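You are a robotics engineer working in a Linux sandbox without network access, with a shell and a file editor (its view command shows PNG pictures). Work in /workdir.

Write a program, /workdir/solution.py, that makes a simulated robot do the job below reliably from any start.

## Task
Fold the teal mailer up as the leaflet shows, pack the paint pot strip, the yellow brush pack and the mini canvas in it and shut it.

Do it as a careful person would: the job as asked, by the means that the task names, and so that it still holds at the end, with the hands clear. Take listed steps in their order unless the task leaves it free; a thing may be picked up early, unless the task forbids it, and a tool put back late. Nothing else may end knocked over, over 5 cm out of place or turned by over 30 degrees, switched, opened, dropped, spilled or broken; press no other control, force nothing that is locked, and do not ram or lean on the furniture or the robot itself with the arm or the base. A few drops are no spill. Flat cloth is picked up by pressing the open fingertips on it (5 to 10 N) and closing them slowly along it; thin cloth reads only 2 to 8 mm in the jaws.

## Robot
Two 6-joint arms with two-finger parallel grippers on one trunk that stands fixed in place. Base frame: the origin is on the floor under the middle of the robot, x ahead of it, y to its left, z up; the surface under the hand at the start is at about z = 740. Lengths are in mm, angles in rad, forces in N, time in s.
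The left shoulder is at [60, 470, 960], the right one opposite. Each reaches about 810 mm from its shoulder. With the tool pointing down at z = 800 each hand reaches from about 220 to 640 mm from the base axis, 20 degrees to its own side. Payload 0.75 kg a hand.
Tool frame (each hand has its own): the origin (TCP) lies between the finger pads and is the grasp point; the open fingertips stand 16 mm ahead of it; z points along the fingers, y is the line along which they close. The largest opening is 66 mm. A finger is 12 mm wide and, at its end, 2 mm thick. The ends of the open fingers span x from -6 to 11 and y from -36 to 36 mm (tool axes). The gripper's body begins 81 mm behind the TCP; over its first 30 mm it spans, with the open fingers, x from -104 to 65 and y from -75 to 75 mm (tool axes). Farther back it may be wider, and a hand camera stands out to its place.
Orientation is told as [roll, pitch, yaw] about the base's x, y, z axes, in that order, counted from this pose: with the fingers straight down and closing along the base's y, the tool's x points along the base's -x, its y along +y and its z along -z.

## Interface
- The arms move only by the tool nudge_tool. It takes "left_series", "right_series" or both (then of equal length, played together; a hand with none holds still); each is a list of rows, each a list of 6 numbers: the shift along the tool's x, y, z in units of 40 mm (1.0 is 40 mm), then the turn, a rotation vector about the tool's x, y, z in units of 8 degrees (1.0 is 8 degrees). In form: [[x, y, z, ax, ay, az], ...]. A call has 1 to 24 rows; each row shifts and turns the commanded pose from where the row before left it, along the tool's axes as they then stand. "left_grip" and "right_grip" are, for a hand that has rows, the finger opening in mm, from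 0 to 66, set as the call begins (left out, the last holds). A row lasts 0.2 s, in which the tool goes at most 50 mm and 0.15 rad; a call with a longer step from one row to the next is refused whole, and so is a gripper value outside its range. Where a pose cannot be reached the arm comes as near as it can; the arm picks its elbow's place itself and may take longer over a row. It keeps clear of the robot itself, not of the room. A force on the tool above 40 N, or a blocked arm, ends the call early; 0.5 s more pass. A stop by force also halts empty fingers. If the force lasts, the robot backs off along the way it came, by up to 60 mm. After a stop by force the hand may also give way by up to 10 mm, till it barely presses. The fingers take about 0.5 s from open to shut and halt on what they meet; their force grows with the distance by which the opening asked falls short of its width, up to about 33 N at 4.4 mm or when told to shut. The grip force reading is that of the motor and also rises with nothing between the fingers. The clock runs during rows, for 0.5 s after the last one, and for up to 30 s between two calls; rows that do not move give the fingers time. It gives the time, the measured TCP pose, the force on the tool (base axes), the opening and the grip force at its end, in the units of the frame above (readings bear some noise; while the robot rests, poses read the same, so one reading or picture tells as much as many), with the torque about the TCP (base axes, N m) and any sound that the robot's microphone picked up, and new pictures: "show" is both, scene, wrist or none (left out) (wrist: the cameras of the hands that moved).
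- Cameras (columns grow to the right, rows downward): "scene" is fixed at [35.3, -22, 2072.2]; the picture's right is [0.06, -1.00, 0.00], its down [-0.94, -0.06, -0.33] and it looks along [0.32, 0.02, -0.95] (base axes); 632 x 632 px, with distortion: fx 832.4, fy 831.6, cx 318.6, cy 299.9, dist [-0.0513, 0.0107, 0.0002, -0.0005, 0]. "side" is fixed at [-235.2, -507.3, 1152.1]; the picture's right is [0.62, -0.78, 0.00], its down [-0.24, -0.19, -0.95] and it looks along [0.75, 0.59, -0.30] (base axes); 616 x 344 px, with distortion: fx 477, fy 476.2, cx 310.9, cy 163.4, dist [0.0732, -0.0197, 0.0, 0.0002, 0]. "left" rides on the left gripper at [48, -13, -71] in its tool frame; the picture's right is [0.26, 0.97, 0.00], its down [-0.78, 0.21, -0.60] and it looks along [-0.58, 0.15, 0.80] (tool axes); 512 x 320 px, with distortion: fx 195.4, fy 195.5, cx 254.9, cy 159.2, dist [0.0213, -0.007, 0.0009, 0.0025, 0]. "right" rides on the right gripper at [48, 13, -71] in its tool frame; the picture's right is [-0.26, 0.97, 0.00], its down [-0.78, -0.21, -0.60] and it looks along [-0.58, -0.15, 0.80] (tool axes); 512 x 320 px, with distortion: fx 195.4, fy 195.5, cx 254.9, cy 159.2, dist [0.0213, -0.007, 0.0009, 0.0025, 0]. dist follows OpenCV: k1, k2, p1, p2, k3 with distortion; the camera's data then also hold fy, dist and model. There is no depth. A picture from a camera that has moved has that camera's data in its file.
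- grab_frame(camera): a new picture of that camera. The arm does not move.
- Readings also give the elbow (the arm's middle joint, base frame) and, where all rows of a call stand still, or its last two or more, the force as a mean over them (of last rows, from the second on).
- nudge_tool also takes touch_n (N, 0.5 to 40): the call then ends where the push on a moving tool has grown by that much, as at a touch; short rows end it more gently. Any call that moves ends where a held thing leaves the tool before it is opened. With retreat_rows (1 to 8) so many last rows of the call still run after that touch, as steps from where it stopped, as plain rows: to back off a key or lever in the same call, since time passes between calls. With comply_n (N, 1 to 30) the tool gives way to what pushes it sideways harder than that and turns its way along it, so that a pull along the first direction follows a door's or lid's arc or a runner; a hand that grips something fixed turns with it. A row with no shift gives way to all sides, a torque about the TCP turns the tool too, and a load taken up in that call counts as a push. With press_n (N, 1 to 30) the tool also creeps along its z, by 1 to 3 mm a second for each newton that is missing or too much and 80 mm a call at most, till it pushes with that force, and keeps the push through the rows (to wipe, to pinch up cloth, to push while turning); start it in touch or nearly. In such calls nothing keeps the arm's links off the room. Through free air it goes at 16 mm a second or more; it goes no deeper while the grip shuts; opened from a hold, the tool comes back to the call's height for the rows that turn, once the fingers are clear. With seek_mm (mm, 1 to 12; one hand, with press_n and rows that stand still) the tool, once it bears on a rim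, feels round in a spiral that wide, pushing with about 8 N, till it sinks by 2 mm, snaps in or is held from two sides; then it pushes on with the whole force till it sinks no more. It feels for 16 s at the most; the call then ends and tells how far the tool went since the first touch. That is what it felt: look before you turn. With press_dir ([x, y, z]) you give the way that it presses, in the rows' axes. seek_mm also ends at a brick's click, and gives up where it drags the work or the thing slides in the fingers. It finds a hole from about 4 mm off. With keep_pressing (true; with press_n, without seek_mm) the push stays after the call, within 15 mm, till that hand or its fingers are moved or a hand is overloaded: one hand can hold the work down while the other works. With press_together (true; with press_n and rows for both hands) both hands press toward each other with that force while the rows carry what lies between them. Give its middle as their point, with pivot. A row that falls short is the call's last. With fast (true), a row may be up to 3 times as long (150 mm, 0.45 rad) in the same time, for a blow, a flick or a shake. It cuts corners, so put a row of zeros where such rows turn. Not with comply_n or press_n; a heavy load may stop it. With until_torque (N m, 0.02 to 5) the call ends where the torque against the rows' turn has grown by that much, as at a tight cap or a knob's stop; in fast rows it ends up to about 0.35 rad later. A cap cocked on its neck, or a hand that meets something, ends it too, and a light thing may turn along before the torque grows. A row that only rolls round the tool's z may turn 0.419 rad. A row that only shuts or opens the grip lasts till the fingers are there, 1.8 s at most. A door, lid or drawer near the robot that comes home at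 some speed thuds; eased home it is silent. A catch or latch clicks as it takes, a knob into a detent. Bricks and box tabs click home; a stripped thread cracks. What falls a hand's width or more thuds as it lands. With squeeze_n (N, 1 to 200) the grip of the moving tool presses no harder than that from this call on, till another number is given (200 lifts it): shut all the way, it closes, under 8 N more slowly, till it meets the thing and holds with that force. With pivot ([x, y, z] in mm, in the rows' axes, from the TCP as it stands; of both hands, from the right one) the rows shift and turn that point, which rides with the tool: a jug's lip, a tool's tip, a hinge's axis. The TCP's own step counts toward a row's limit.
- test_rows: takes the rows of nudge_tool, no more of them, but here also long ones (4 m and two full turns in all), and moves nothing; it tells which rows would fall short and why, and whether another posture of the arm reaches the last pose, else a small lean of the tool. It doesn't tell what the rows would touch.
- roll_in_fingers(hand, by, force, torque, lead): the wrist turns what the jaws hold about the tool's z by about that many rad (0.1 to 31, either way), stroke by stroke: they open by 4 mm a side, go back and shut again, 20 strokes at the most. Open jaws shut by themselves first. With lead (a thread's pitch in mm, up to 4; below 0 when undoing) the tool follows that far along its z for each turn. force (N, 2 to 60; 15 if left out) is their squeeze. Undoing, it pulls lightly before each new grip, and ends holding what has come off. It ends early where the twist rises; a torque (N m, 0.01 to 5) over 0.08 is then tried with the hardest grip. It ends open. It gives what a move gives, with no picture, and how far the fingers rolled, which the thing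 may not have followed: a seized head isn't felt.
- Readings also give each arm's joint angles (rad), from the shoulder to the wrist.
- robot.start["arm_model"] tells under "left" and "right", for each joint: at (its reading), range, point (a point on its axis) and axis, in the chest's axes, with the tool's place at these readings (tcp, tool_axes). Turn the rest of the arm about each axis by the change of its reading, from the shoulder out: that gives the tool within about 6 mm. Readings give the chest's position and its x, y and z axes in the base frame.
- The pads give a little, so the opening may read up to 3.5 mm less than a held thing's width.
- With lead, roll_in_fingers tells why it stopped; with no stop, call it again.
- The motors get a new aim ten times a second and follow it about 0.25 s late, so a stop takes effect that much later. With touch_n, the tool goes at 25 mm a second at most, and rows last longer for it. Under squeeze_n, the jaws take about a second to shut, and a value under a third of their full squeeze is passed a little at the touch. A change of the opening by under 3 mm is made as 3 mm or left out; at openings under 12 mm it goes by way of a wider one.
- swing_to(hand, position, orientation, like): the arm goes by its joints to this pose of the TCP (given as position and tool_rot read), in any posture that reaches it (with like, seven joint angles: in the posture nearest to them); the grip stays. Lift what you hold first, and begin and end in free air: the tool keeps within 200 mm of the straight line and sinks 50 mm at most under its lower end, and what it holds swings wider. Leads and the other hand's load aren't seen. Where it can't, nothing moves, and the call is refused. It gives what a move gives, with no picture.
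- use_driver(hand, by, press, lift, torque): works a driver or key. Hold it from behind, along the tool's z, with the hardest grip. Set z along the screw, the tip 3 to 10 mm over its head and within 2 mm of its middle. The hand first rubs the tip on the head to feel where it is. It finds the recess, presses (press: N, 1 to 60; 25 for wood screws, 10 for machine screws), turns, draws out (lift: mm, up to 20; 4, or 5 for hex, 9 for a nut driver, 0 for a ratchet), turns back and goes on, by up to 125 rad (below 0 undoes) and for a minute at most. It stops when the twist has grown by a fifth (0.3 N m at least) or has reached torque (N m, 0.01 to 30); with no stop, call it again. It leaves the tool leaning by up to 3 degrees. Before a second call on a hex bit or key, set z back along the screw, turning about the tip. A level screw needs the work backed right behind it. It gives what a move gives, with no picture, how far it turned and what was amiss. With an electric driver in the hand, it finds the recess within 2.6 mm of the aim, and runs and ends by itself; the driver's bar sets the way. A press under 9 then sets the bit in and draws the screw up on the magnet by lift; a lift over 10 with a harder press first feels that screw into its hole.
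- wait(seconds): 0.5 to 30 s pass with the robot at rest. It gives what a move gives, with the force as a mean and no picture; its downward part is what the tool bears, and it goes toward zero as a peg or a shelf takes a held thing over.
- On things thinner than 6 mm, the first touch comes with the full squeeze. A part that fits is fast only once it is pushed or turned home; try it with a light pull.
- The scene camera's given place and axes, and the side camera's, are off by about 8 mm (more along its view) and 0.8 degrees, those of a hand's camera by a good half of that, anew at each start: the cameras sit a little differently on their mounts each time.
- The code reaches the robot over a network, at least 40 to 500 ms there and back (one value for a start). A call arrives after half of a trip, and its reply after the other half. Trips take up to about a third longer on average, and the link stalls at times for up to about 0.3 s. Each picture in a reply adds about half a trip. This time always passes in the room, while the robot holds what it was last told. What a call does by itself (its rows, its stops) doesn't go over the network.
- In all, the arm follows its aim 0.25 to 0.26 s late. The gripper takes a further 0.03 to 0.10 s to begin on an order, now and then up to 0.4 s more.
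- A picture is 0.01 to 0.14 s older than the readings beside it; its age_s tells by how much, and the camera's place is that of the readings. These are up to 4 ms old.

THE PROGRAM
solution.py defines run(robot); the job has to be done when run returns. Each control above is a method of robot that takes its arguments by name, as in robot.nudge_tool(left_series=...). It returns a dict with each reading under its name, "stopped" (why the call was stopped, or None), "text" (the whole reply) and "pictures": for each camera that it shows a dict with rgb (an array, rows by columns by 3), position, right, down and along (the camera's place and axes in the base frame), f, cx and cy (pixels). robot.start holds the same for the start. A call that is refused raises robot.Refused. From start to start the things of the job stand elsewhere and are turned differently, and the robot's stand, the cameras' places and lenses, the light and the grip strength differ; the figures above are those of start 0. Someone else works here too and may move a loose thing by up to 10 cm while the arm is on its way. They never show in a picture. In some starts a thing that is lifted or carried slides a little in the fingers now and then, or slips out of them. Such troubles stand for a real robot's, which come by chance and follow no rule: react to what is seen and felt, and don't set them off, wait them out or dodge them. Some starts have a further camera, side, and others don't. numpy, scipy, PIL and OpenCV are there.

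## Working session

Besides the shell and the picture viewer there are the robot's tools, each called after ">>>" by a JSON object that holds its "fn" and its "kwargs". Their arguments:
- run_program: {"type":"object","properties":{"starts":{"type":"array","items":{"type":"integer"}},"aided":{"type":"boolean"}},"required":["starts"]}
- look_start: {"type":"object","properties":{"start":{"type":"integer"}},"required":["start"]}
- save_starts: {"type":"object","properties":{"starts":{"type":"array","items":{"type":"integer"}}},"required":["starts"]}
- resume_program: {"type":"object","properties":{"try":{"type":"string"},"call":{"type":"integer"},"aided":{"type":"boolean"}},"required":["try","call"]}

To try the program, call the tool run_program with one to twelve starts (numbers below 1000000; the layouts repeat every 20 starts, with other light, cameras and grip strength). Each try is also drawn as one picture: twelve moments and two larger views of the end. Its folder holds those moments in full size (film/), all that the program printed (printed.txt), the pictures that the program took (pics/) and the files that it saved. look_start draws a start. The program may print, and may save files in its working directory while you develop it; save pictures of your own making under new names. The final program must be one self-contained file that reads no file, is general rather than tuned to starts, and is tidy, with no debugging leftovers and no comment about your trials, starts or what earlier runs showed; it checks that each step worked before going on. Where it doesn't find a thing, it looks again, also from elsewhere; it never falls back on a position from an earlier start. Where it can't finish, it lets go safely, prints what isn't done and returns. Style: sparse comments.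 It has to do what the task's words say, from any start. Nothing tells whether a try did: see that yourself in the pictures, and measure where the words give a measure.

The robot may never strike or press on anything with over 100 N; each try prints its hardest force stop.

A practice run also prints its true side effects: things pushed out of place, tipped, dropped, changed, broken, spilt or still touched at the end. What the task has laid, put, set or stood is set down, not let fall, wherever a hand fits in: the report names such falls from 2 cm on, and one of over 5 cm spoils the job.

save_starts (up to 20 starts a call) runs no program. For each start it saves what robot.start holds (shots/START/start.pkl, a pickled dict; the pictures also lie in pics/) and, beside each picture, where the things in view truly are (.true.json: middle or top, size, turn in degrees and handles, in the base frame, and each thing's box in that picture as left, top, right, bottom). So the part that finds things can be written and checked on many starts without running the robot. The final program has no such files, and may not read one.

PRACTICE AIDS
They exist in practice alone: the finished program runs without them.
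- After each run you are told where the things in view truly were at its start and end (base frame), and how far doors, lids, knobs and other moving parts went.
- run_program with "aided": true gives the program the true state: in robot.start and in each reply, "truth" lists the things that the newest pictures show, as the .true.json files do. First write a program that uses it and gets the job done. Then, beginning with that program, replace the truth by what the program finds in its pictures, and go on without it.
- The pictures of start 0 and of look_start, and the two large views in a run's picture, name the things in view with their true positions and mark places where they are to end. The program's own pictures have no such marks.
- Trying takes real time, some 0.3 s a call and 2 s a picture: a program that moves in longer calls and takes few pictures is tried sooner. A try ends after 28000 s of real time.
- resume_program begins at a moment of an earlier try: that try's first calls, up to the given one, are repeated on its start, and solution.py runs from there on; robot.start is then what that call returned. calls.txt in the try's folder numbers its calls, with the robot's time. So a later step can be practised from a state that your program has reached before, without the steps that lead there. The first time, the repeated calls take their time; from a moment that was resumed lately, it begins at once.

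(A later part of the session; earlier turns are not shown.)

>>> {"fn": "run_program", "kwargs": {"starts": [49,54,56,57,58,59], "aided": true}}

```text
start 49: the program ran to its end; ended at 1585 s after 795 calls; force stops 0; side effects: kit paints was dropped, not set down; kit brushes was dropped, not set down; paint pot strip was let fall 6 cm into its place; yellow brush pack was let fall 9 cm into its place; picture: runs/091_start49/film.png
truly, at the start (base frame, mm): teal mailer middle [301.0, -62.0, 741.0], turned -56.0 degrees; paint pot strip middle [527.0, 270.0, 749.0], turned -125.0 degrees; teal mailer inside top [304.0, -60.0, 743.0], turned -56.0 degrees; yellow brush pack middle [523.0, -328.0, 748.0], turned -6.0 degrees; mini canvas middle [279.0, -337.0, 748.0], turned -174.0 degrees; teal mailer back wall middle [376.0, -11.0, 741.0], turned to -0.0 degrees (shut 90.0, open 0.0); teal mailer left back ear middle [304.0, 94.0, 741.0], turned to 0.0 degrees (shut 90.0, open 0.0); teal mailer left lid wing middle [388.0, 134.0, 741.0], turned to 0.0 degrees (shut 90.0, open 0.0); teal mailer lid middle [451.0, 38.0, 741.0], turned to -0.0 degrees (shut 90.0, open 0.0); teal mailer right inner wall middle [411.0, -227.0, 741.0], turned to 0.0 degrees (shut 90.0, open 0.0); teal mailer left outer wall middle [227.0, 48.0, 741.0], turned to 0.0 degrees (shut 90.0, open 0.0); teal mailer right wall top middle [393.0, -200.0, 741.0], turned to 0.0 degrees (shut 90.0, open 0.0); teal mailer left wall top middle [208.0, 76.0, 741.0], turned to 0.0 degrees (shut 90.0, open 0.0); teal mailer left inner wall middle [190.0, 103.0, 741.0], turned to 0.0 degrees (shut 90.0, open 0.0); teal mailer tuck flap middle [522.0, 86.0, 741.0], turned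 to -0.0 degrees (shut 90.0, open 0.0); teal mailer right outer wall middle [375.0, -173.0, 741.0], turned to 0.0 degrees (shut 90.0, open 0.0)
truly, at the end (base frame, mm): teal mailer middle [407.0, 8.0, 741.0], turned -93.0 degrees; paint pot strip middle [435.0, 8.0, 752.0], turned -93.0 degrees; teal mailer inside top [411.0, 8.0, 743.0], turned -93.0 degrees; yellow brush pack middle [382.0, 10.0, 751.0], turned -94.0 degrees; mini canvas middle [411.0, 9.0, 769.0], turned -93.0 degrees; teal mailer right wall top middle [402.0, -92.0, 801.0], turned to 80.6 degrees (shut 90.0, open 0.0); teal mailer left wall top middle [413.0, 108.0, 801.0], turned to 80.5 degrees (shut 90.0, open 0.0); teal mailer left front ear middle [378.0, 110.0, 770.0], turned to 89.5 degrees (shut 90.0, open 0.0); teal mailer right front ear middle [368.0, -90.0, 770.0], turned to 89.5 degrees (shut 90.0, open 0.0); teal mailer right outer wall middle [402.0, -95.0, 771.0], turned to 89.6 degrees (shut 90.0, open 0.0); teal mailer left outer wall middle [413.0, 112.0, 771.0], turned to 89.6 degrees (shut 90.0, open 0.0); teal mailer right inner wall middle [402.0, -88.0, 773.0], turned to 98.6 degrees (shut 90.0, open 0.0); teal mailer left inner wall middle [412.0, 105.0, 773.0], turned to 98.7 degrees (shut 90.0, open 0.0); teal mailer right lid wing middle [402.0, -82.0, 776.0], turned to 94.0 degrees (shut 90.0, open 0.0); teal mailer left lid wing middle [412.0, 100.0, 776.0], turned to 91.6 degrees (shut 90.0, open 0.0); teal mailer right back ear middle [436.0, -93.0, 769.0], turned to 89.6 degrees (shut 90.0, open 0.0)
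truly, parts that move: teal mailer back wall turns from 90 (shut) to 0 (open) degrees: -0 at the start, -0.1 to 162.2 on the way, 91.2 at the end; teal mailer left back ear turns from 90 (shut) to 0 (open) degrees: 0 at the start, -78.4 to 150.2 on the way, 89.6 at the end; teal mailer left lid wing turns from 90 (shut) to 0 (open) degrees: 0 at the start, -27.3 to 157.7 on the way, 91.6 at the end; teal mailer lid turns from 90 (shut) to 0 (open) degrees: -0 at the start, -4.5 to 91 on the way, 91 at the end; teal mailer right inner wall turns from 90 (shut) to 0 (open) degrees: 0 at the start, 0 to 109.7 on the way, 98.6 at the end; teal mailer left outer wall turns from 90 (shut) to 0 (open) degrees: 0 at the start, 0 to 90.4 on the way, 89.6 at the end; teal mailer right wall top turns from 90 (shut) to 0 (open) degrees: 0 at the start, -0.2 to 99.6 on the way, 80.6 at the end; teal mailer left wall top turns from 90 (shut) to 0 (open) degrees: 0 at the start, -0.1 to 99.5 on the way, 80.5 at the end
795 FINISHED

start 54: the program ran to its end; ended at 1503 s after 874 calls; force stops 0; side effects: kit brushes was dropped, not set down; yellow brush pack was let fall 9 cm into its place; picture: runs/091_start54/film.png
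truly, at the start (base frame, mm): teal mailer middle [339.0, 36.0, 741.0], turned -63.0 degrees; paint pot strip middle [659.0, 412.0, 749.0], turned -35.0 degrees; teal mailer inside top [342.0, 37.0, 743.0], turned -63.0 degrees; yellow brush pack middle [571.0, -391.0, 748.0], turned 98.0 degrees; mini canvas middle [368.0, -245.0, 748.0], turned -81.0 degrees; teal mailer right inner wall middle [429.0, -141.0, 741.0], turned to 0.0 degrees (shut 90.0, open 0.0); teal mailer right front ear middle [317.0, -118.0, 741.0], turned to -0.0 degrees (shut 90.0, open 0.0); teal mailer right wall top middle [414.0, -112.0, 741.0], turned to 0.0 degrees (shut 90.0, open 0.0); teal mailer right outer wall middle [399.0, -83.0, 741.0], turned to 0.0 degrees (shut 90.0, open 0.0); teal mailer left outer wall middle [278.0, 154.0, 741.0], turned to 0.0 degrees (shut 90.0, open 0.0); teal mailer left back ear middle [361.0, 190.0, 741.0], turned to 0.0 degrees (shut 90.0, open 0.0); teal mailer left wall top middle [264.0, 183.0, 741.0], turned to 0.0 degrees (shut 90.0, open 0.0); teal mailer back wall middle [420.0, 77.0, 741.0], turned to -0.0 degrees (shut 90.0, open 0.0); teal mailer right back ear middle [476.0, -37.0, 741.0], turned to 0.0 degrees (shut 90.0, open 0.0); teal mailer left inner wall middle [249.0, 212.0, 741.0], turned to 0.0 degrees (shut 90.0, open 0.0); teal mailer left front ear middle [201.0, 108.0, 741.0], turned to -0.0 degrees (shut 90.0, open 0.0)
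truly, at the end (base frame, mm): teal mailer middle [414.0, 20.0, 741.0], turned -98.0 degrees; paint pot strip middle [443.0, 14.0, 752.0], turned 83.0 degrees; teal mailer inside top [418.0, 19.0, 743.0], turned -98.0 degrees; yellow brush pack middle [401.0, 22.0, 751.0], turned 82.0 degrees; mini canvas middle [416.0, 24.0, 769.0], turned -98.0 degrees; teal mailer right wall top middle [400.0, -80.0, 801.0], turned to 80.2 degrees (shut 90.0, open 0.0); teal mailer left wall top middle [428.0, 119.0, 801.0], turned to 80.4 degrees (shut 90.0, open 0.0); teal mailer left front ear middle [394.0, 123.0, 770.0], turned to 89.5 degrees (shut 90.0, open 0.0); teal mailer right outer wall middle [399.0, -83.0, 771.0], turned to 89.6 degrees (shut 90.0, open 0.0); teal mailer right front ear middle [366.0, -75.0, 770.0], turned to 89.5 degrees (shut 90.0, open 0.0); teal mailer left outer wall middle [428.0, 122.0, 771.0], turned to 89.6 degrees (shut 90.0, open 0.0); teal mailer right inner wall middle [400.0, -76.0, 773.0], turned to 99.0 degrees (shut 90.0, open 0.0); teal mailer right lid wing middle [401.0, -71.0, 776.0], turned to 90.8 degrees (shut 90.0, open 0.0); teal mailer left inner wall middle [427.0, 115.0, 773.0], turned to 98.8 degrees (shut 90.0, open 0.0); teal mailer left lid wing middle [427.0, 111.0, 776.0], turned to 90.1 degrees (shut 90.0, open 0.0); teal mailer right back ear middle [433.0, -84.0, 769.0], turned to 89.6 degrees (shut 90.0, open 0.0)
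truly, parts that move: teal mailer right inner wall turns from 90 (shut) to 0 (open) degrees: 0 at the start, 0 to 117.1 on the way, 99 at the end; teal mailer right front ear turns from 90 (shut) to 0 (open) degrees: -0 at the start, -70 to 155.5 on the way, 89.5 at the end; teal mailer right wall top turns from 90 (shut) to 0 (open) degrees: 0 at the start, -0.2 to 99.7 on the way, 80.2 at the end; teal mailer right outer wall turns from 90 (shut) to 0 (open) degrees: 0 at the start, 0 to 90.4 on the way, 89.6 at the end; teal mailer left outer wall turns from 90 (shut) to 0 (open) degrees: 0 at the start, 0 to 90.4 on the way, 89.6 at the end; teal mailer left back ear turns from 90 (shut) to 0 (open) degrees: 0 at the start, -78.8 to 148.9 on the way, 89.6 at the end; teal mailer left wall top turns from 90 (shut) to 0 (open) degrees: 0 at the start, -0.2 to 99.6 on the way, 80.4 at the end; teal mailer back wall turns from 90 (shut) to 0 (open) degrees: -0 at the start, -0.1 to 162.4 on the way, 91.2 at the end
874 FINISHED

start 56: the program ran to its end; ended at 1833 s after 867 calls; force stops 0; side effects: kit paints was dropped, not set down; kit brushes was dropped, not set down; kit canvas was dropped, not set down; paint pot strip was let fall 8 cm into its place; yellow brush pack was let fall 9 cm into its place; mini canvas was let fall 9 cm into its place; picture: runs/091_start56/film.png
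truly, at the start (base frame, mm): teal mailer middle [350.0, -20.0, 741.0], turned -93.0 degrees; paint pot strip middle [442.0, 382.0, 749.0], turned 10.0 degrees; teal mailer inside top [354.0, -20.0, 743.0], turned -93.0 degrees; yellow brush pack middle [593.0, -249.0, 748.0], turned 50.0 degrees; mini canvas middle [454.0, -358.0, 748.0], turned 92.0 degrees; teal mailer right inner wall middle [339.0, -218.0, 741.0], turned to 0.0 degrees (shut 90.0, open 0.0); teal mailer right wall top middle [341.0, -185.0, 741.0], turned to 0.0 degrees (shut 90.0, open 0.0); teal mailer right outer wall middle [343.0, -153.0, 741.0], turned to 0.0 degrees (shut 90.0, open 0.0); teal mailer right back ear middle [433.0, -152.0, 741.0], turned to 0.0 degrees (shut 90.0, open 0.0); teal mailer right front ear middle [254.0, -142.0, 741.0], turned to -0.0 degrees (shut 90.0, open 0.0); teal mailer left front ear middle [268.0, 112.0, 741.0], turned to -0.0 degrees (shut 90.0, open 0.0); teal mailer right lid wing middle [525.0, -144.0, 741.0], turned to 0.0 degrees (shut 90.0, open 0.0); teal mailer left outer wall middle [358.0, 113.0, 741.0], turned to 0.0 degrees (shut 90.0, open 0.0); teal mailer left wall top middle [360.0, 146.0, 741.0], turned to 0.0 degrees (shut 90.0, open 0.0); teal mailer back wall middle [441.0, -25.0, 741.0], turned to -0.0 degrees (shut 90.0, open 0.0); teal mailer left inner wall middle [362.0, 178.0, 741.0], turned to 0.0 degrees (shut 90.0, open 0.0)
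truly, at the end (base frame, mm): teal mailer middle [431.0, 11.0, 741.0], turned -99.0 degrees; paint pot strip middle [451.0, 12.0, 752.0], turned 80.0 degrees; teal mailer inside top [435.0, 10.0, 743.0], turned -99.0 degrees; yellow brush pack middle [408.0, 18.0, 751.0], turned 80.0 degrees; mini canvas middle [442.0, 9.0, 770.0], turned 81.0 degrees; teal mailer left wall top middle [447.0, 110.0, 801.0], turned to 80.7 degrees (shut 90.0, open 0.0); teal mailer left front ear middle [413.0, 115.0, 770.0], turned to 89.5 degrees (shut 90.0, open 0.0); teal mailer right wall top middle [415.0, -88.0, 801.0], turned to 81.1 degrees (shut 90.0, open 0.0); teal mailer left outer wall middle [448.0, 113.0, 771.0], turned to 89.6 degrees (shut 90.0, open 0.0); teal mailer right outer wall middle [415.0, -91.0, 771.0], turned to 89.6 degrees (shut 90.0, open 0.0); teal mailer left inner wall middle [447.0, 106.0, 773.0], turned to 98.5 degrees (shut 90.0, open 0.0); teal mailer left lid wing middle [446.0, 101.0, 776.0], turned to 93.2 degrees (shut 90.0, open 0.0); teal mailer right front ear middle [381.0, -82.0, 770.0], turned to 89.5 degrees (shut 90.0, open 0.0); teal mailer right inner wall middle [416.0, -84.0, 773.0], turned to 98.1 degrees (shut 90.0, open 0.0); teal mailer right lid wing middle [417.0, -79.0, 776.0], turned to 93.2 degrees (shut 90.0, open 0.0); teal mailer right back ear middle [449.0, -93.0, 769.0], turned to 89.6 degrees (shut 90.0, open 0.0)
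truly, parts that move: teal mailer right inner wall turns from 90 (shut) to 0 (open) degrees: 0 at the start, 0 to 108 on the way, 98.1 at the end; teal mailer right wall top turns from 90 (shut) to 0 (open) degrees: 0 at the start, -0.2 to 99.6 on the way, 81.1 at the end; teal mailer right outer wall turns from 90 (shut) to 0 (open) degrees: 0 at the start, 0 to 90.4 on the way, 89.6 at the end; teal mailer right back ear turns from 90 (shut) to 0 (open) degrees: 0 at the start, -77.8 to 154.7 on the way, 89.6 at the end; teal mailer right front ear turns from 90 (shut) to 0 (open) degrees: -0 at the start, -76.9 to 149.8 on the way, 89.5 at the end; teal mailer left front ear turns from 90 (shut) to 0 (open) degrees: -0 at the start, -76.9 to 160.7 on the way, 89.5 at the end; teal mailer right lid wing turns from 90 (shut) to 0 (open) degrees: 0 at the start, 0 to 159.7 on the way, 93.2 at the end; teal mailer left outer wall turns from 90 (shut) to 0 (open) degrees: 0 at the start, 0 to 90.4 on the way, 89.6 at the end
867 FINISHED

start 57: the program ran to its end; ended at 1707 s after 861 calls; force stops 0; side effects: kit paints was dropped, not set down; kit brushes was dropped, not set down; kit canvas was dropped, not set down; paint pot strip was let fall 8 cm into its place; yellow brush pack was let fall 9 cm into its place; mini canvas was let fall 10 cm into its place; picture: runs/091_start57/film.png
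truly, at the start (base frame, mm): teal mailer middle [338.0, 100.0, 741.0], turned -114.0 degrees; paint pot strip middle [580.0, 298.0, 749.0], turned 110.0 degrees; teal mailer inside top [342.0, 98.0, 743.0], turned -114.0 degrees; yellow brush pack middle [451.0, -267.0, 748.0], turned -103.0 degrees; mini canvas middle [258.0, -238.0, 748.0], turned 177.0 degrees; teal mailer right inner wall middle [256.0, -81.0, 741.0], turned to 0.0 degrees (shut 90.0, open 0.0); teal mailer right back ear middle [367.0, -53.0, 741.0], turned to 0.0 degrees (shut 90.0, open 0.0); teal mailer right wall top middle [270.0, -52.0, 741.0], turned to 0.0 degrees (shut 90.0, open 0.0); teal mailer right outer wall middle [283.0, -22.0, 741.0], turned to 0.0 degrees (shut 90.0, open 0.0); teal mailer right lid wing middle [457.0, -79.0, 741.0], turned to 0.0 degrees (shut 90.0, open 0.0); teal mailer left front ear middle [309.0, 253.0, 741.0], turned to -0.0 degrees (shut 90.0, open 0.0); teal mailer front wall middle [255.0, 137.0, 741.0], turned to 0.0 degrees (shut 90.0, open 0.0); teal mailer left outer wall middle [393.0, 221.0, 741.0], turned to 0.0 degrees (shut 90.0, open 0.0); teal mailer right front ear middle [204.0, 21.0, 741.0], turned to -0.0 degrees (shut 90.0, open 0.0); teal mailer left wall top middle [406.0, 251.0, 741.0], turned to 0.0 degrees (shut 90.0, open 0.0); teal mailer back wall middle [421.0, 62.0, 741.0], turned to -0.0 degrees (shut 90.0, open 0.0)
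truly, at the end (base frame, mm): teal mailer middle [406.0, 14.0, 741.0], turned -90.0 degrees; paint pot strip middle [433.0, 12.0, 752.0], turned 89.0 degrees; teal mailer inside top [410.0, 14.0, 743.0], turned -90.0 degrees; yellow brush pack middle [380.0, 7.0, 751.0], turned -91.0 degrees; mini canvas middle [412.0, 14.0, 768.0], turned 89.0 degrees; teal mailer left wall top middle [407.0, 114.0, 801.0], turned to 80.9 degrees (shut 90.0, open 0.0); teal mailer right wall top middle [405.0, -86.0, 801.0], turned to 81.1 degrees (shut 90.0, open 0.0); teal mailer left front ear middle [372.0, 114.0, 770.0], turned to 89.5 degrees (shut 90.0, open 0.0); teal mailer left outer wall middle [407.0, 117.0, 771.0], turned to 89.6 degrees (shut 90.0, open 0.0); teal mailer left inner wall middle [407.0, 110.0, 773.0], turned to 98.3 degrees (shut 90.0, open 0.0); teal mailer right front ear middle [371.0, -86.0, 770.0], turned to 89.5 degrees (shut 90.0, open 0.0); teal mailer left lid wing middle [407.0, 104.0, 776.0], turned to 95.7 degrees (shut 90.0, open 0.0); teal mailer right outer wall middle [405.0, -90.0, 771.0], turned to 89.6 degrees (shut 90.0, open 0.0); teal mailer right inner wall middle [405.0, -83.0, 773.0], turned to 98.1 degrees (shut 90.0, open 0.0); teal mailer left back ear middle [440.0, 114.0, 769.0], turned to 89.6 degrees (shut 90.0, open 0.0); teal mailer right lid wing middle [405.0, -77.0, 776.0], turned to 93.5 degrees (shut 90.0, open 0.0)
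truly, parts that move: teal mailer right inner wall turns from 90 (shut) to 0 (open) degrees: 0 at the start, 0 to 111.3 on the way, 98.1 at the end; teal mailer right back ear turns from 90 (shut) to 0 (open) degrees: 0 at the start, -78.1 to 150.2 on the way, 89.6 at the end; teal mailer right wall top turns from 90 (shut) to 0 (open) degrees: 0 at the start, -0.2 to 99.6 on the way, 81.1 at the end; teal mailer right outer wall turns from 90 (shut) to 0 (open) degrees: 0 at the start, -0.8 to 90.4 on the way, 89.6 at the end; teal mailer right lid wing turns from 90 (shut) to 0 (open) degrees: 0 at the start, 0 to 160.6 on the way, 93.5 at the end; teal mailer left front ear turns from 90 (shut) to 0 (open) degrees: -0 at the start, -74 to 152.2 on the way, 89.5 at the end; teal mailer front wall turns from 90 (shut) to 0 (open) degrees: 0 at the start, 0 to 161.4 on the way, 89.2 at the end; teal mailer left outer wall turns from 90 (shut) to 0 (open) degrees: 0 at the start, 0 to 90.4 on the way, 89.6 at the end
861 FINISHED

start 58: the program ran to its end; ended at 441 s after 252 calls; force stops 3, the hardest at 40 N; side effects: none; picture: runs/091_start58/film.png
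truly, at the start (base frame, mm): teal mailer middle [296.0, -3.0, 741.0], turned -87.0 degrees; paint pot strip middle [330.0, 306.0, 749.0], turned 127.0 degrees; teal mailer inside top [300.0, -3.0, 743.0], turned -87.0 degrees; yellow brush pack middle [543.0, -291.0, 748.0], turned 88.0 degrees; mini canvas middle [455.0, -252.0, 748.0], turned -152.0 degrees; teal mailer right inner wall middle [308.0, -201.0, 741.0], turned to 0.0 degrees (shut 90.0, open 0.0); teal mailer right wall top middle [306.0, -169.0, 741.0], turned to 0.0 degrees (shut 90.0, open 0.0); teal mailer right outer wall middle [304.0, -136.0, 741.0], turned to 0.0 degrees (shut 90.0, open 0.0); teal mailer right back ear middle [393.0, -125.0, 741.0], turned to 0.0 degrees (shut 90.0, open 0.0); teal mailer right front ear middle [214.0, -136.0, 741.0], turned to -0.0 degrees (shut 90.0, open 0.0); teal mailer left outer wall middle [288.0, 130.0, 741.0], turned to 0.0 degrees (shut 90.0, open 0.0); teal mailer left wall top middle [286.0, 162.0, 741.0], turned to 0.0 degrees (shut 90.0, open 0.0); teal mailer left front ear middle [199.0, 119.0, 741.0], turned to -0.0 degrees (shut 90.0, open 0.0); teal mailer right lid wing middle [484.0, -106.0, 741.0], turned to 0.0 degrees (shut 90.0, open 0.0); teal mailer left inner wall middle [284.0, 195.0, 741.0], turned to 0.0 degrees (shut 90.0, open 0.0); teal mailer left back ear middle [378.0, 129.0, 741.0], turned to 0.0 degrees (shut 90.0, open 0.0)
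truly, at the end (base frame, mm): teal mailer middle [326.0, -1.0, 742.0], turned -90.0 degrees; paint pot strip middle [451.0, 454.0, 749.0], turned -178.0 degrees; teal mailer inside top [330.0, -1.0, 743.0], turned -90.0 degrees; yellow brush pack middle [504.0, -447.0, 748.0], turned 0.0 degrees; mini canvas middle [323.0, -449.0, 748.0], turned -180.0 degrees; teal mailer left inner wall middle [326.0, 197.0, 742.0], turned to 0.2 degrees (shut 90.0, open 0.0); teal mailer right inner wall middle [326.0, -199.0, 742.0], turned to 0.2 degrees (shut 90.0, open 0.0); teal mailer left wall top middle [326.0, 165.0, 742.0], turned to -0.2 degrees (shut 90.0, open 0.0); teal mailer right wall top middle [326.0, -167.0, 742.0], turned to -0.2 degrees (shut 90.0, open 0.0); teal mailer left front ear middle [236.0, 126.0, 742.0], turned to 0.3 degrees (shut 90.0, open 0.0); teal mailer right front ear middle [236.0, -128.0, 742.0], turned to 0.6 degrees (shut 90.0, open 0.0); teal mailer left outer wall middle [326.0, 132.0, 742.0], turned to 0.0 degrees (shut 90.0, open 0.0); teal mailer right outer wall middle [326.0, -134.0, 742.0], turned to 0.0 degrees (shut 90.0, open 0.0); teal mailer right lid wing middle [453.0, -115.0, 821.0], turned to 0.2 degrees (shut 90.0, open 0.0); teal mailer right back ear middle [414.0, -129.0, 750.0], turned to 0.1 degrees (shut 90.0, open 0.0); teal mailer left lid wing middle [452.0, 112.0, 821.0], turned to 4.5 degrees (shut 90.0, open 0.0)
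truly, parts that move: teal mailer right inner wall turns from 90 (shut) to 0 (open) degrees: 0 at the start, 0 to 0.2 on the way, 0.2 at the end; teal mailer right wall top turns from 90 (shut) to 0 (open) degrees: 0 at the start, -0.2 to 0 on the way, -0.2 at the end; teal mailer right outer wall turns from 90 (shut) to 0 (open) degrees: 0 at the start, 0 to 0.6 on the way, 0 at the end; teal mailer right back ear turns from 90 (shut) to 0 (open) degrees: 0 at the start, 0 to 0.1 on the way, 0.1 at the end; teal mailer right front ear turns from 90 (shut) to 0 (open) degrees: -0 at the start, -0 to 0.6 on the way, 0.6 at the end; teal mailer left outer wall turns from 90 (shut) to 0 (open) degrees: 0 at the start, 0 to 0.1 on the way, 0 at the end; teal mailer left wall top turns from 90 (shut) to 0 (open) degrees: 0 at the start, -0.2 to 0 on the way, -0.2 at the end; teal mailer left front ear turns from 90 (shut) to 0 (open) degrees: -0 at the start, -0 to 0.3 on the way, 0.3 at the end
252 HALT the back wall did not work

start 59: the program ran to its end; ended at 1674 s after 762 calls; force stops 0; side effects: kit paints was dropped, not set down; kit brushes was dropped, not set down; paint pot strip was let fall 8 cm into its place; yellow brush pack was let fall 9 cm into its place; picture: runs/091_start59/film.png
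truly, at the start (base frame, mm): teal mailer middle [342.0, -56.0, 741.0], turned -74.0 degrees; paint pot strip middle [468.0, 399.0, 749.0], turned -19.0 degrees; teal mailer inside top [346.0, -55.0, 743.0], turned -74.0 degrees; yellow brush pack middle [644.0, -223.0, 748.0], turned 118.0 degrees; mini canvas middle [286.0, -345.0, 748.0], turned 155.0 degrees; teal mailer right wall top middle [389.0, -215.0, 741.0], turned to 0.0 degrees (shut 90.0, open 0.0); teal mailer right outer wall middle [380.0, -183.0, 741.0], turned to 0.0 degrees (shut 90.0, open 0.0); teal mailer right inner wall middle [398.0, -246.0, 741.0], turned to 0.0 degrees (shut 90.0, open 0.0); teal mailer right front ear middle [292.0, -203.0, 741.0], turned to -0.0 degrees (shut 90.0, open 0.0); teal mailer right back ear middle [464.0, -153.0, 741.0], turned to 0.0 degrees (shut 90.0, open 0.0); teal mailer left outer wall middle [305.0, 72.0, 741.0], turned to 0.0 degrees (shut 90.0, open 0.0); teal mailer left wall top middle [296.0, 103.0, 741.0], turned to 0.0 degrees (shut 90.0, open 0.0); teal mailer left front ear middle [220.0, 41.0, 741.0], turned to -0.0 degrees (shut 90.0, open 0.0); teal mailer left inner wall middle [286.0, 134.0, 741.0], turned to 0.0 degrees (shut 90.0, open 0.0); teal mailer left back ear middle [392.0, 92.0, 741.0], turned to 0.0 degrees (shut 90.0, open 0.0); teal mailer front wall middle [255.0, -81.0, 741.0], turned to 0.0 degrees (shut 90.0, open 0.0)
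truly, at the end (base frame, mm): teal mailer middle [423.0, 6.0, 741.0], turned -90.0 degrees; paint pot strip middle [446.0, 7.0, 755.0], turned -90.0 degrees; teal mailer inside top [427.0, 6.0, 743.0], turned -90.0 degrees; yellow brush pack middle [400.0, 6.0, 751.0], turned 91.0 degrees; mini canvas middle [424.0, 6.0, 772.0], turned 90.0 degrees; teal mailer left wall top middle [423.0, 107.0, 801.0], turned to 81.1 degrees (shut 90.0, open 0.0); teal mailer right wall top middle [422.0, -94.0, 801.0], turned to 80.6 degrees (shut 90.0, open 0.0); teal mailer left front ear middle [389.0, 107.0, 770.0], turned to 89.5 degrees (shut 90.0, open 0.0); teal mailer left outer wall middle [423.0, 110.0, 771.0], turned to 89.6 degrees (shut 90.0, open 0.0); teal mailer right front ear middle [388.0, -94.0, 770.0], turned to 89.5 degrees (shut 90.0, open 0.0); teal mailer right outer wall middle [422.0, -97.0, 771.0], turned to 89.6 degrees (shut 90.0, open 0.0); teal mailer left inner wall middle [423.0, 103.0, 773.0], turned to 98.1 degrees (shut 90.0, open 0.0); teal mailer left lid wing middle [423.0, 97.0, 776.0], turned to 95.0 degrees (shut 90.0, open 0.0); teal mailer right inner wall middle [422.0, -90.0, 773.0], turned to 98.7 degrees (shut 90.0, open 0.0); teal mailer right lid wing middle [422.0, -85.0, 776.0], turned to 90.4 degrees (shut 90.0, open 0.0); teal mailer left back ear middle [457.0, 106.0, 769.0], turned to 89.6 degrees (shut 90.0, open 0.0)
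truly, parts that move: teal mailer right wall top turns from 90 (shut) to 0 (open) degrees: 0 at the start, -0.2 to 99.6 on the way, 80.6 at the end; teal mailer right outer wall turns from 90 (shut) to 0 (open) degrees: 0 at the start, -0.1 to 90.4 on the way, 89.6 at the end; teal mailer right inner wall turns from 90 (shut) to 0 (open) degrees: 0 at the start, 0 to 109.2 on the way, 98.7 at the end; teal mailer right front ear turns from 90 (shut) to 0 (open) degrees: -0 at the start, -74 to 155.2 on the way, 89.5 at the end; teal mailer right back ear turns from 90 (shut) to 0 (open) degrees: 0 at the start, -76.3 to 149.5 on the way, 89.6 at the end; teal mailer left outer wall turns from 90 (shut) to 0 (open) degrees: 0 at the start, 0 to 90.4 on the way, 89.6 at the end; teal mailer left wall top turns from 90 (shut) to 0 (open) degrees: 0 at the start, -0.2 to 99.5 on the way, 81.1 at the end; teal mailer left front ear turns from 90 (shut) to 0 (open) degrees: -0 at the start, -74 to 155.6 on the way, 89.5 at the end
762 FINISHED
```

```bash
cd /workdir; sed -n '/> raising/,$p' runs/091_start58/lines.txt | cut -c1-190 | head -90; sed -n 1,110p src/e_fold.py
```

```text
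  127 > raising the wing
  128 raise_wing/press R [164 -51  88] e[-1 -1 -2] F[-5 -4  1] w0.0 | box [0 1 0] t0 z1 
  129 raise_wing/press R [165 -49  14] e[0 1 0] F[-4 -4  1] w0.0 | box [0 1 0] t0 z1 
  130 raise_wing/press R [166 -48   8] e[1 2 5] F[-1 -3 14] w0.0 | box [1 2 0] t0 z1 
  131 raise_wing/press R [166 -48   8] e[0 0 0] F[ 0 -1 20] w0.0 | box [1 2 0] t0 z1 
  132 attempt/raise_wing L [179 133  65] e[-1  3  0] F[-6  4  1] w35.8 | box [1 2 0] t0 z1 
  133 attempt/raise_wing L [180 133  10] e[ 0  2 -3] F[0 0 2] w35.8 | box [1 2 0] t0 z1 
  134 attempt/raise_wing L [180 132   9] e[ 0  1 -3] F[-3  2  2] w35.8 | box [1 2 0] t0 z1 
  135 attempt/raise_wing L [180 131  11] e[ 0  0 -2] F[ 2  0 -2] w35.8 | box [1 2 0] t0 z1 
  136 attempt/raise_wing L [180 130   5] e[0 0 1] F[-5  4  6] w35.8 | box [1 2 0] t0 z1 
  137 attempt/raise_wing L [180 125   5] e[0 2 0] F[-6 12  6] w36.9 | R [166 -48   8] e[0 0 0] F[ 2 -3 13] w0.0 | box [1 2 0] t0 z1 
  138 attempt/raise_wing L [180 126   5] e[0 2 0] F[ 3  5 16] w36.5 | R [166 -48   8] e[0 0 0] F[ 3 -2 12] w0.0 | box [1 2 0] t0 z1 
  139 raise_wing/sweep L [181 124  17] e[ 1  0 -1] F[ 1  5 -3] w36.7 | R [166 -48   8] e[0 0 0] F[ 1 -5 13] w0.0 | box [1 2 0] t0 z1 llw=13
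  140 raise_wing/sweep L [181 119  31] e[ 1  3 -3] F[ 1  6 -3] w36.5 | R [166 -48   8] e[0 0 0] F[ 0 -2 12] w0.0 | box [1 2 0] t0 z1 llw=30
  141 raise_wing/sweep L [181 106  45] e[ 1  2 -1] F[-5  9  4] w36.5 | R [166 -48   8] e[0 0 0] F[ 2  0 20] w0.0 | box [1 2 0] t0 z1 llw=53
  142 raise_wing/sweep L [181  87  55] e[1 1 1] F[-4  8  6] w36.2 | R [166 -48   8] e[0 0 0] F[ 3  2 22] w0.0 | box [1 2 0] t0 z1 llw=77
  144 attempt/raise_wing L [180 132  60] e[ 0  1 -1] F[ 5 -4 -2] w35.8 | R [166 -48   8] e[0 0 0] F[ 2  2 22] w0.0 | box [1 2 0] t0 z1 llw=41
  145 attempt/raise_wing L [181 133 100] e[1 1 0] F[ 1 -1 -3] w35.8 | box [1 2 0] t0 z1 llw=41
  146 raise_wing/unpress R [160 -52  14] e[-2  1 -4] F[ 4  4 -4] w0.0 | box [1 2 0] t0 z1 llw=41
  147 raise_wing/unpress R [163 -52  96] e[ 0  1 -3] F[ 1  1 -2] w0.0 | box [1 2 0] t0 z1 llw=41
  148 attempt/survey L [-63 300 172] e[-1 -2  2] F[ 3 -2 -1] w35.8 | R [ -78 -298  172] e[ 1 -1  2] F[3 1 0] w0.0 | box [1 2 0] t0 z1 llw=41
  149 attempt/survey L [-63 301 171] e[-1 -1  1] F[0 0 1] w65.9 | R [ -78 -299  171] e[ 0 -1  1] F[2 0 1] w66.1 | box [1 2 0] t0 z1 llw=41
152 raising wing [319  -1   1] err[0 0 0] llw=41/35
  152 > the back wall
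  153 fold_back_wall/take_wing L [ 35 248 129] e[0 1 0] F[-4  0  1] w25.9 | box [0 0 0] t0 z1 llw=41
  154 fold_back_wall/take_wing L [135 193  88] e[0 1 0] F[-4  1  2] w25.9 | box [0 0 0] t0 z1 llw=41
  155 fold_back_wall/take_wing L [167 135  40] e[-1 -1  0] F[-6  2  2] w25.9 | box [0 0 0] t0 z1 llw=41
  156 fold_back_wall/take_wing L [169 110  16] e[1 1 0] F[-6  3  2] w25.9 | box [0 0 0] t0 z1 llw=41
  157 take_wing/pinch L [170 108  17] e[2 0 1] F[-5  3  3] w1.8 | box [0 0 0] t0 z1 llw=41
  158 fold_back_wall/press R [-14  20  90] e[1 0 0] F[-1 -4  2] w0.0 | box [1 0 0] t0 z1 llw=42
  159 fold_back_wall/press R [-15  23  16] e[0 3 2] F[ 1 -1  2] w0.0 | box [1 0 0] t0 z1 llw=42
  160 fold_back_wall/press R [-15  21  14] e[0 1 0] F[-1 -3  1] w0.0 | box [1 0 0] t0 z1 llw=42
  161 fold_back_wall/press R [-16  20   8] e[-1  0  5] F[-3 -5 16] w0.0 | box [1 0 0] t0 z0 llw=42
  162 fold_back_wall/press R [-16  20   8] e[0 0 0] F[ 2  3 21] w0.0 | box [1 0 0] t0 z0 llw=42
  164 fold_back_wall/sweep L [163 111  42] e[2 2 0] F[ 6 -2 -4] w1.8 | box [0 1 0] t1 z2 bw=9 llw=38 lid=4
  165 fold_back_wall/sweep L [152 114  65] e[4 4 0] F[ 6 -1 -4] w2.0 | box [0 3 1] t3 z4 bw=16 llw=36 lid=10
  166 fold_back_wall/sweep L [135 115  85] e[6 4 1] F[ 7  1 -2] w1.8 | box [-1  3  1] t3 z4 bw=30 llw=28 lid=12
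  167 fold_back_wall/sweep L [109 114  97] e[1 2 0] F[3 1 2] w2.0 | box [-11   2   1] t2 z3 bw=43 llw=20 lid=13
  168 fold_back_wall/sweep L [ 67 112  99] e[-11  -2  -8] F[ 1 -2  3] w2.0 | box [-47   5  -2] t1 z2 bw=46 llw=8 lid=29
  169 fold_back_wall/sweep L [ 48 118  95] e[ -1   4 -12] F[0 1 1] w2.0 | box [-52   6   0] t0 z0 bw=45 llw=-4 lid=50
  170 fold_back_wall/unpress R [-21  15  14] e[ 0 -2 -5] F[ 2  4 -4] w0.0 | box [-52   6   0] t0 z1 bw=44 llw=-5 lid=51
  171 fold_back_wall/unpress R [-21  14  24] e[-1 -2 -5] F[ 2  4 -3] w0.0 | box [-52   6   0] t0 z1 bw=44 llw=-5 lid=51
  172 attempt/fold_back_wall R [ -81 -239  170] e[-1  1  0] F[ 2  3 -1] w0.0 | box [-52   6   0] t0 z1 bw=43 llw=-5 lid=52
  173 fold_back_wall/sweep L [ 28 119  92] e[ 6  6 -9] F[ 2  0 -2] w2.0 | box [-62   8   0] t0 z1 bw=42 llw=-16 lid=70
  174 fold_back_wall/sweep L [  5 117  85] e[ 5  4 -3] F[ 3 -1 -2] w2.0 | box [-78   7  -1] t0 z0 bw=39 llw=-22 lid=89
  175 fold_back_wall/sweep L [-16 113  69] e[5 1 0] F[ 4 -1 -1] w1.8 | box [-95   5  -1] t0 z0 bw=29 llw=-25 lid=116
  176 attempt/fold_back_wall R [  -1 -180  168] e[-1  0 -2] F[-4 -3  0] w0.0 | box [-95   5  -1] t0 z0 bw=29 llw=-25 lid=116
  177 attempt/fold_back_wall R [ 31 -19  37] e[ 0  1 -1] F[1 1 2] w0.0 | box [-96   5  -1] t0 z0 bw=29 llw=-25 lid=116
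  178 fold_back_wall/bear_down L [-24 111  66] e[0 0 1] F[ 3 -2 -3] w1.8 | R [ 19 -29  14] e[ -2  -9 -14] F[2 1 3] w0.0 | box [-103    4   -2] t0 z0 bw=27 llw=-26 lid=121
  179 fold_back_wall/bear_down R [ 19 -29   9] e[ 3 -9 -9] F[ 2 -1  2] w0.0 | box [-105    4   -2] t0 z1 bw=27 llw=-27 lid=121
  181 attempt/fold_back_wall R [ -60 -239  148] e[ 0  1 -2] F[2 4 0] w0.0 | box [-107    5   -2] t0 z1 bw=27 llw=-27 lid=120
  182 ease/sweep L [ 15 115  93] e[ 0  2 -4] F[-4  1  2] w1.8 | box [-87  11  -4] t4 z9 bw=26 llw=-16 lid=90
  183 ease/sweep L [ 67 115 101] e[-1  1 -6] F[ 3 -2 -6] w1.8 | box [-50   4  -2] t7 z16 bw=22 llw=4 lid=58
  184 fold_back_wall/release_wing L [ 70 113 110] e[ 2 -1  2] F[-1  1 -3] w59.9 | box [-50   4  -1] t0 z0 bw=20 llw=5 lid=60
  185 fold_back_wall/release_wing L [ 71 185 138] e[1 1 0] F[ 3 -1 -3] w59.9 | box [-50   4  -1] t0 z0 llw=5 lid=60
  186 attempt/survey L [-19 266 161] e[2 1 1] F[ 3  0 -1] w59.9 | R [ -77 -295  169] e[0 1 0] F[3 2 0] w0.0 | box [-50   4  -1] t0 z0 llw=5
  187 attempt/survey L [-60 301 171] e[ 2 -1  1] F[ 3 -1  0] w59.9 | R [ -78 -297  169] e[ 0  1 -1] F[ 3  2 -1] w0.0 | box [-50   4  -1] t0 z0 llw=5
  188 attempt/survey L [-62 301 171] e[0 0 1] F[2 0 0] w66.1 | R [ -78 -298  170] e[0 0 0] F[ 3  0 -1] w65.7 | box [-50   4  -1] t0 z0 llw=5
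191 back wall [268   1   0] err[1 0 0] bw=20/64 lid=60/0 lbe=0/-19 llw=5/-17 rbe=0/-19
  191 > the back wall
  192 attempt/slide L [ 35 190  69] e[ 0  0 -1] F[-3  3  1] w0.0 | R [  35 -190   70] e[0 0 0] F[-2 -3  1] w0.0 | box [1 0 0] t0 z0 llw=5
  193 attempt/slide L [ 34 189  14] e[-1 -1  1] F[0 0 2] w0.0 | R [  35 -190   13] e[0 0 0] F[0 1 1] w0.0 | box [1 0 0] t0 z0 llw=5
  194 attempt/slide L [ 36 191  13] e[1 1 0] F[-1 -2  2] w0.0 | box [1 0 0] t0 z0 llw=5
  195 attempt/slide L [ 36 191  13] e[1 1 0] F[-1  3  2] w0.0 | box [1 0 0] t0 z0 llw=5
  196 attempt/slide L [ 34 192   6] e[-1  2  2] F[-3  3 20] w0.0 | R [  33 -193    5] e[-2 -3  1] F[-5 -4 22] w0.0 | box [1 0 0] t0 z1 llw=5
  197 attempt/slide L [ 33 192   6] e[-1  0  0] F[-8  4 11] w0.0 | R [  32 -192    5] e[-2  0  0] F[-8 -3 12] w0.0 | box [-6  2  0] t0 z1 llw=4
  198 attempt/slide L [ 37 189  18] e[ 2 -3  2] F[ 2 -1 -3] w0.0 | R [  34 -190   16] e[1 2 0] F[ 1  0 -3] w0.0 | box [-5  2  0] t0 z1 llw=4
  199 attempt/slide L [ 33 191  86] e[-1 -1  1] F[ 1  0 -2] w0.0 | R [  32 -191   84] e[-1  1 -1] F[-2  0 -3] w0.0 | box [-5  2  0] t0 z1 llw=4
  200 attempt/survey L [-70 301 171] e[1 1 1] F[ 3 -2  1] w0.0 | R [ -68 -299  169] e[ 2  1 -1] F[3 3 0] w0.0 | box [-5  2  0] t0 z1 llw=4
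  201 attempt/survey L [-70 300 170] e[1 0 0] F[1 1 1] w66.1 | R [ -69 -300  170] e[0 0 0] F[2 1 0] w66.1 | box [-5  2  0] t0 z1 llw=4
204 back wall [327  -2   0] err[1 1 0] bw=20/64 lid=60/0 lbe=0/-13 llw=4/-21 rbe=0/-17
  204 > the back wall
  205 fold_back_wall/take_wing L [ 72 230 109] e[ 0  0 -1] F[-4  1  3] w43.9 | box [1 1 0] t0 z1 llw=4 lid=62
206 STOP ['fold_back_wall', 'take_wing'] stopped in row 16 (left hand): the force on the tool passed its limit at 40 N (the reading
  206 fold_back_wall/take_wing L [163 190 112] e[37 43 24] F[ 1 -1 -1] w43.9 | box [1 1 0] t0 z1 bw=18 llw=4 lid=62
  207 TROUBLE stopped in row 16 (left hand): the force on the tool passed its limit at 40 N (t [('<lambda>', 1892), ('fold_back_wall', 1311), ('take_wing', 1296), ('reach', 351)]
  208 let_go/let_go L [164 193 112] e[0 0 0] F[ 5 -1 -2] w66.1 | box [1 1 0] t0 z1 bw=18 llw=4 lid=62
  209 let_go/let_go L [172 221 112] e[-2 -1 -1] F[-6  0  3] w66.1 | box [1 1 0] t0 z1 llw=4 lid=62
  210 let_go/let_go L [194 295 111] e[-2 -2 -3] F[-6 -1  3] w66.1 | box [1 1 0] t0 z1 llw=4
  211 let_go/let_go R [ -62 -302  171] e[0 0 1] F[ 1  1 -1] w66.1 | box [1 1 0] t0 z1 llw=4
  212 let_go/let_go R [ -60 -318  200] e[ 1 -1  3] F[ 0  0 -3] w66.1 | box [1 1 0] t0 z1 llw=4 lid=62
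  213 let_go/let_go R [ -61 -359  272] e[0 0 3] F[ 0  1 -2] w66.1 | box [1 1 0] t0 z1 bw=18 llw=4 lid=62
  214 attempt/survey L [ 18 298 151] e[1 0 0] F[ 3  0 -2] w66.1 | R [ -65 -300  174] e[3 0 4] F[ 0 -1  1] w66.1 | box [1 1 0] t0 z1 llw=4
  215 attempt/survey L [-72 299 170] e[ 0 -1  0] F[4 0 0] w66.1 | R [ -66 -300  173] e[2 0 3] F[ 1 -2  2] w66.1 | box [1 1 0] t0 z1 llw=4
  217 attempt/survey L [-72 299 169] e[ 0 -1 -1] F[ 4 -1  0] w66.1 | R [ -67 -301  170] e[0 0 0] F[0 0 2] w66.1 | box [1 1 0] t0 z1 llw=4
220 back wall [327  -2   0] err[1 1 0] bw=18/64 lid=62/0 llw=4/-23 rbe=0/-17
  220 > the back wall
  221 fold_back_wall/take_wing L [ 69 229 110] e[-1 -1 -1] F[-4  1  1] w43.9 | box [1 1 0] t0 z1 llw=4 lid=62
222 STOP ['fold_back_wall', 'take_wing'] stopped in row 16 (left hand): the force on the tool passed its limit at 40 N (the reading
  222 fold_back_wall/take_wing L [159 185 113] e[33 39 24] F[-3  1  1] w43.9 | box [1 1 0] t0 z1 bw=18 llw=4 lid=62


BLANK_PLACE, BOX_PLACE = vec(327, -3, 0), vec(414, 12, 0)
EAR_IN = 62


def wing_pinch(arm, wall, wing, out=22):
    p, M = on_panel('left lid wing', {'back wall': wall, 'left lid wing': wing}, 168, 92 + out)
    return p, M @ rz(-10) @ hand(arm, 0, 90, 180)


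def under_flap(arm, outer, top, inner, out):
    """A point under the inner wall, at a distance out from its hinge."""
    angles = wall_angles(arm.name, (outer, top, inner))
    return on_panel(arm.name + ' inner wall', angles, -10, arm.side * (169.1 + out), -0.5)[0]


class Folder(Hands):
    """Folds the blank into an open tray."""

    def footing(self, arm, to):
        """A spot on the blank, and tool axes, that the hand reaches both here and at the place to."""
        on_flap, farther = [(-10, 190), (35, 190)], [(35, 150), (90, 135), (180, 110)]
        for spots in (on_flap, farther if self.angles['back wall'] < 15 else farther[:1]):
            for out, lean, (u, v) in itertools.product((3, 12, 21, 30, 39), (0, 12, 24), spots):
                p, R = vec(u, v * arm.side, 0), hand(arm, lean + 1.5 - out / 2, out, -90)
                if all(arm.reaches(Pose(on_table(place, p), rz(place[2]) @ R)) for place in (self.place, to)):
                    return p, R
        raise Failed('the blank is out of reach')

    def slide(self, to):
        """Slides the mailer by both side flaps, aiming a little beyond since it trails the fingers."""
        way = to - self.place
        to = to + np.r_[unit(way[:2]) * min(6, 0.4 * norm(way[:2])), np.clip(0.3 * way[2], -3.5, 3.5)]
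        spot, R = {}, {}
        for arm in self.arms:
            spot[arm], R[arm] = self.footing(arm, to)
        over = lambda arm, z, force=0: self.at(spot[arm] + z * UP, R[arm], -force * UP)
        self.move({arm: arm.route(over(arm, 70)) for arm in self.arms}, grip=dict.fromkeys(self.arms, 0), free=True)
        self.reach({arm: over(arm, 13) for arm in self.arms})
        self.move({arm: over(arm, 4, 9) for arm in self.arms}, step=4)
        tips = {arm: self.tips(arm) for arm in self.arms}
        paths = {arm: [arm.pose()] for arm in self.arms}
        n = int(max(norm((to - self.place)[:2]), 2 * abs(to[2] - self.place[2])) / 10) + 2
        for self.place in np.linspace(self.place, to, n + 1)[1:]:
            for arm, path in paths.items():
                pose = self.at(tips[arm], R[arm])
                path.append(pose.pushing(4 * unit(pose.p - path[-1].p) * LEVEL - 9 * UP))
        self.move({arm: path[1:] for arm, path in paths.items()}, step=10)
        self.move({arm: [self.at(tips[arm] + z * UP, R[arm]) for z in (0, 10)] for arm in self.arms}, step=5, hold=0)
        self.move({arm: arm.goal.shifted(70 * UP) for arm in self.arms}, free=True)

    def raise_wing(self):
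        """Lifts the lid's left wing off the table by pushing a fingertip against its edge and up round the hinge."""
        left, right = self.arms
        hinge, R = vec(180, 92, CARD / 2), hand(left, 0, 10, 0)
        outward = lambda t: vec(0, *cos_sin(t))
        edge = lambda t, beyond=0: hinge + (49.5 + beyond) * outward(t) - 18 * jaw(R, outward(0))
        self.press(right, 165, -50, hand(right, -15, 25, -20), 20)
        self.move({left: left.route(self.at(edge(0, 7) + 60 * UP, R))}, grip={left: 36}, free=True)
        self.reach({left: self.at(edge(0, 7) + 8 * UP, R)}, tolerance=2.5)
        self.move({left: self.at(edge(0, 6), R, -3 * UP)}, step=3)
        start = edge(0) * LEVEL + self.tips(left) * UP
        self.move(self.braced(left, [self.at(start + 3 * outward(0), R, -3 * UP), self.at(start, R, (0, -9, -4))]),
                  step=2, hold=4)
        self.move(self.braced(left, [self.at(start, R, (0, -9, -10))]), step=2)
        error = self.tips(left) - edge(0)
        self.expect({'left lid wing': 41})
        self.sweep(left, lambda t: (edge(t) + error, R, -outward(t) * np.interp(t, [30, 70], [9, 5.6])),
                   [0, 15, 35, 55, 78], 2, step=3, gain=0.3)
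        self.pause(2)
        self.move(self.braced(left, [self.at(edge(47) + error, R, -5 * outward(39)), self.at(edge(39, 2), R),
                                     self.at(edge(39, 16), R), self.at(edge(39, 24) + 10 * UP, R)]), step=6)
        self.move({left: left.goal.shifted(40 * UP)}, free=True)
        self.unpress(right)

    def take_wing(self):
        left, wall, wing = self.left, self.angles['back wall'], self.angles['left lid wing']
        wing = max(wing, np.interp(wall, [10, 40], [42, -20]))
        grasp = lambda out: self.at(*wing_pinch(left, wall, wing, out))
        self.reach({left: left.route(grasp(110)) + [grasp(58)]}, grip={left: 26 if wall < 15 else 44})
        self.reach({left: grasp(22)}, step=8)
        if norm(left.pose().p - left.goal.p) > 6:
            raise Failed('the fingers do not get round the lid\'s wing')
        self.pinch(left, 'the lid\'s wing')

    def release_wing(self):
        left = self.left
        self.move({left: left.goal.pushing()}, grip={left: 60}, hold=3)
        self.move({left: left.goal.shifted((0, 70, 30))}, step=10)

    def fold_back_wall(self):
        """By the wing, the left hand swings lid and back wall over toward the robot."""
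        left, right = self.arms
        wall = self.angles['back wall']
        self.take_wing()
        self.press(right, -15, 20, hand(right, -20, 15, -90), 21)

        def path(t):
            p, R = wing_pinch(left, t, np.interp(t, [0, 30, 60, 90, 120, 150, 165], [41, 36, 20, 0, -20, -28, -30]))
            return p, R, -vec(cos_sin(t)[0], 0, cos_sin(t)[1]) * np.interp(t, [0, 60, 98, 120, 160], [0, 2, 13, 9, 0])

        self.expect({'back wall': 55, 'left lid wing': 4})
        push = self.sweep(left, path, [min(wall, 90)] + [t for t in (15, 30, 45, 60, 80) if t > wall + 5] + [98], 2)
        if left.width < 0.7:
            raise Failed('the lid\'s wing has slipped from the fingers')
        self.unpress(right, 10)
        self.move({right: [right.goal.shifted((-40, -80, 40)), self.at((-80, -240, 170), hand(right, -10, 15, -90))]},
                  free=True)
        self.sweep(left, path, [98, 115, 130, 146], push, before=push)
```

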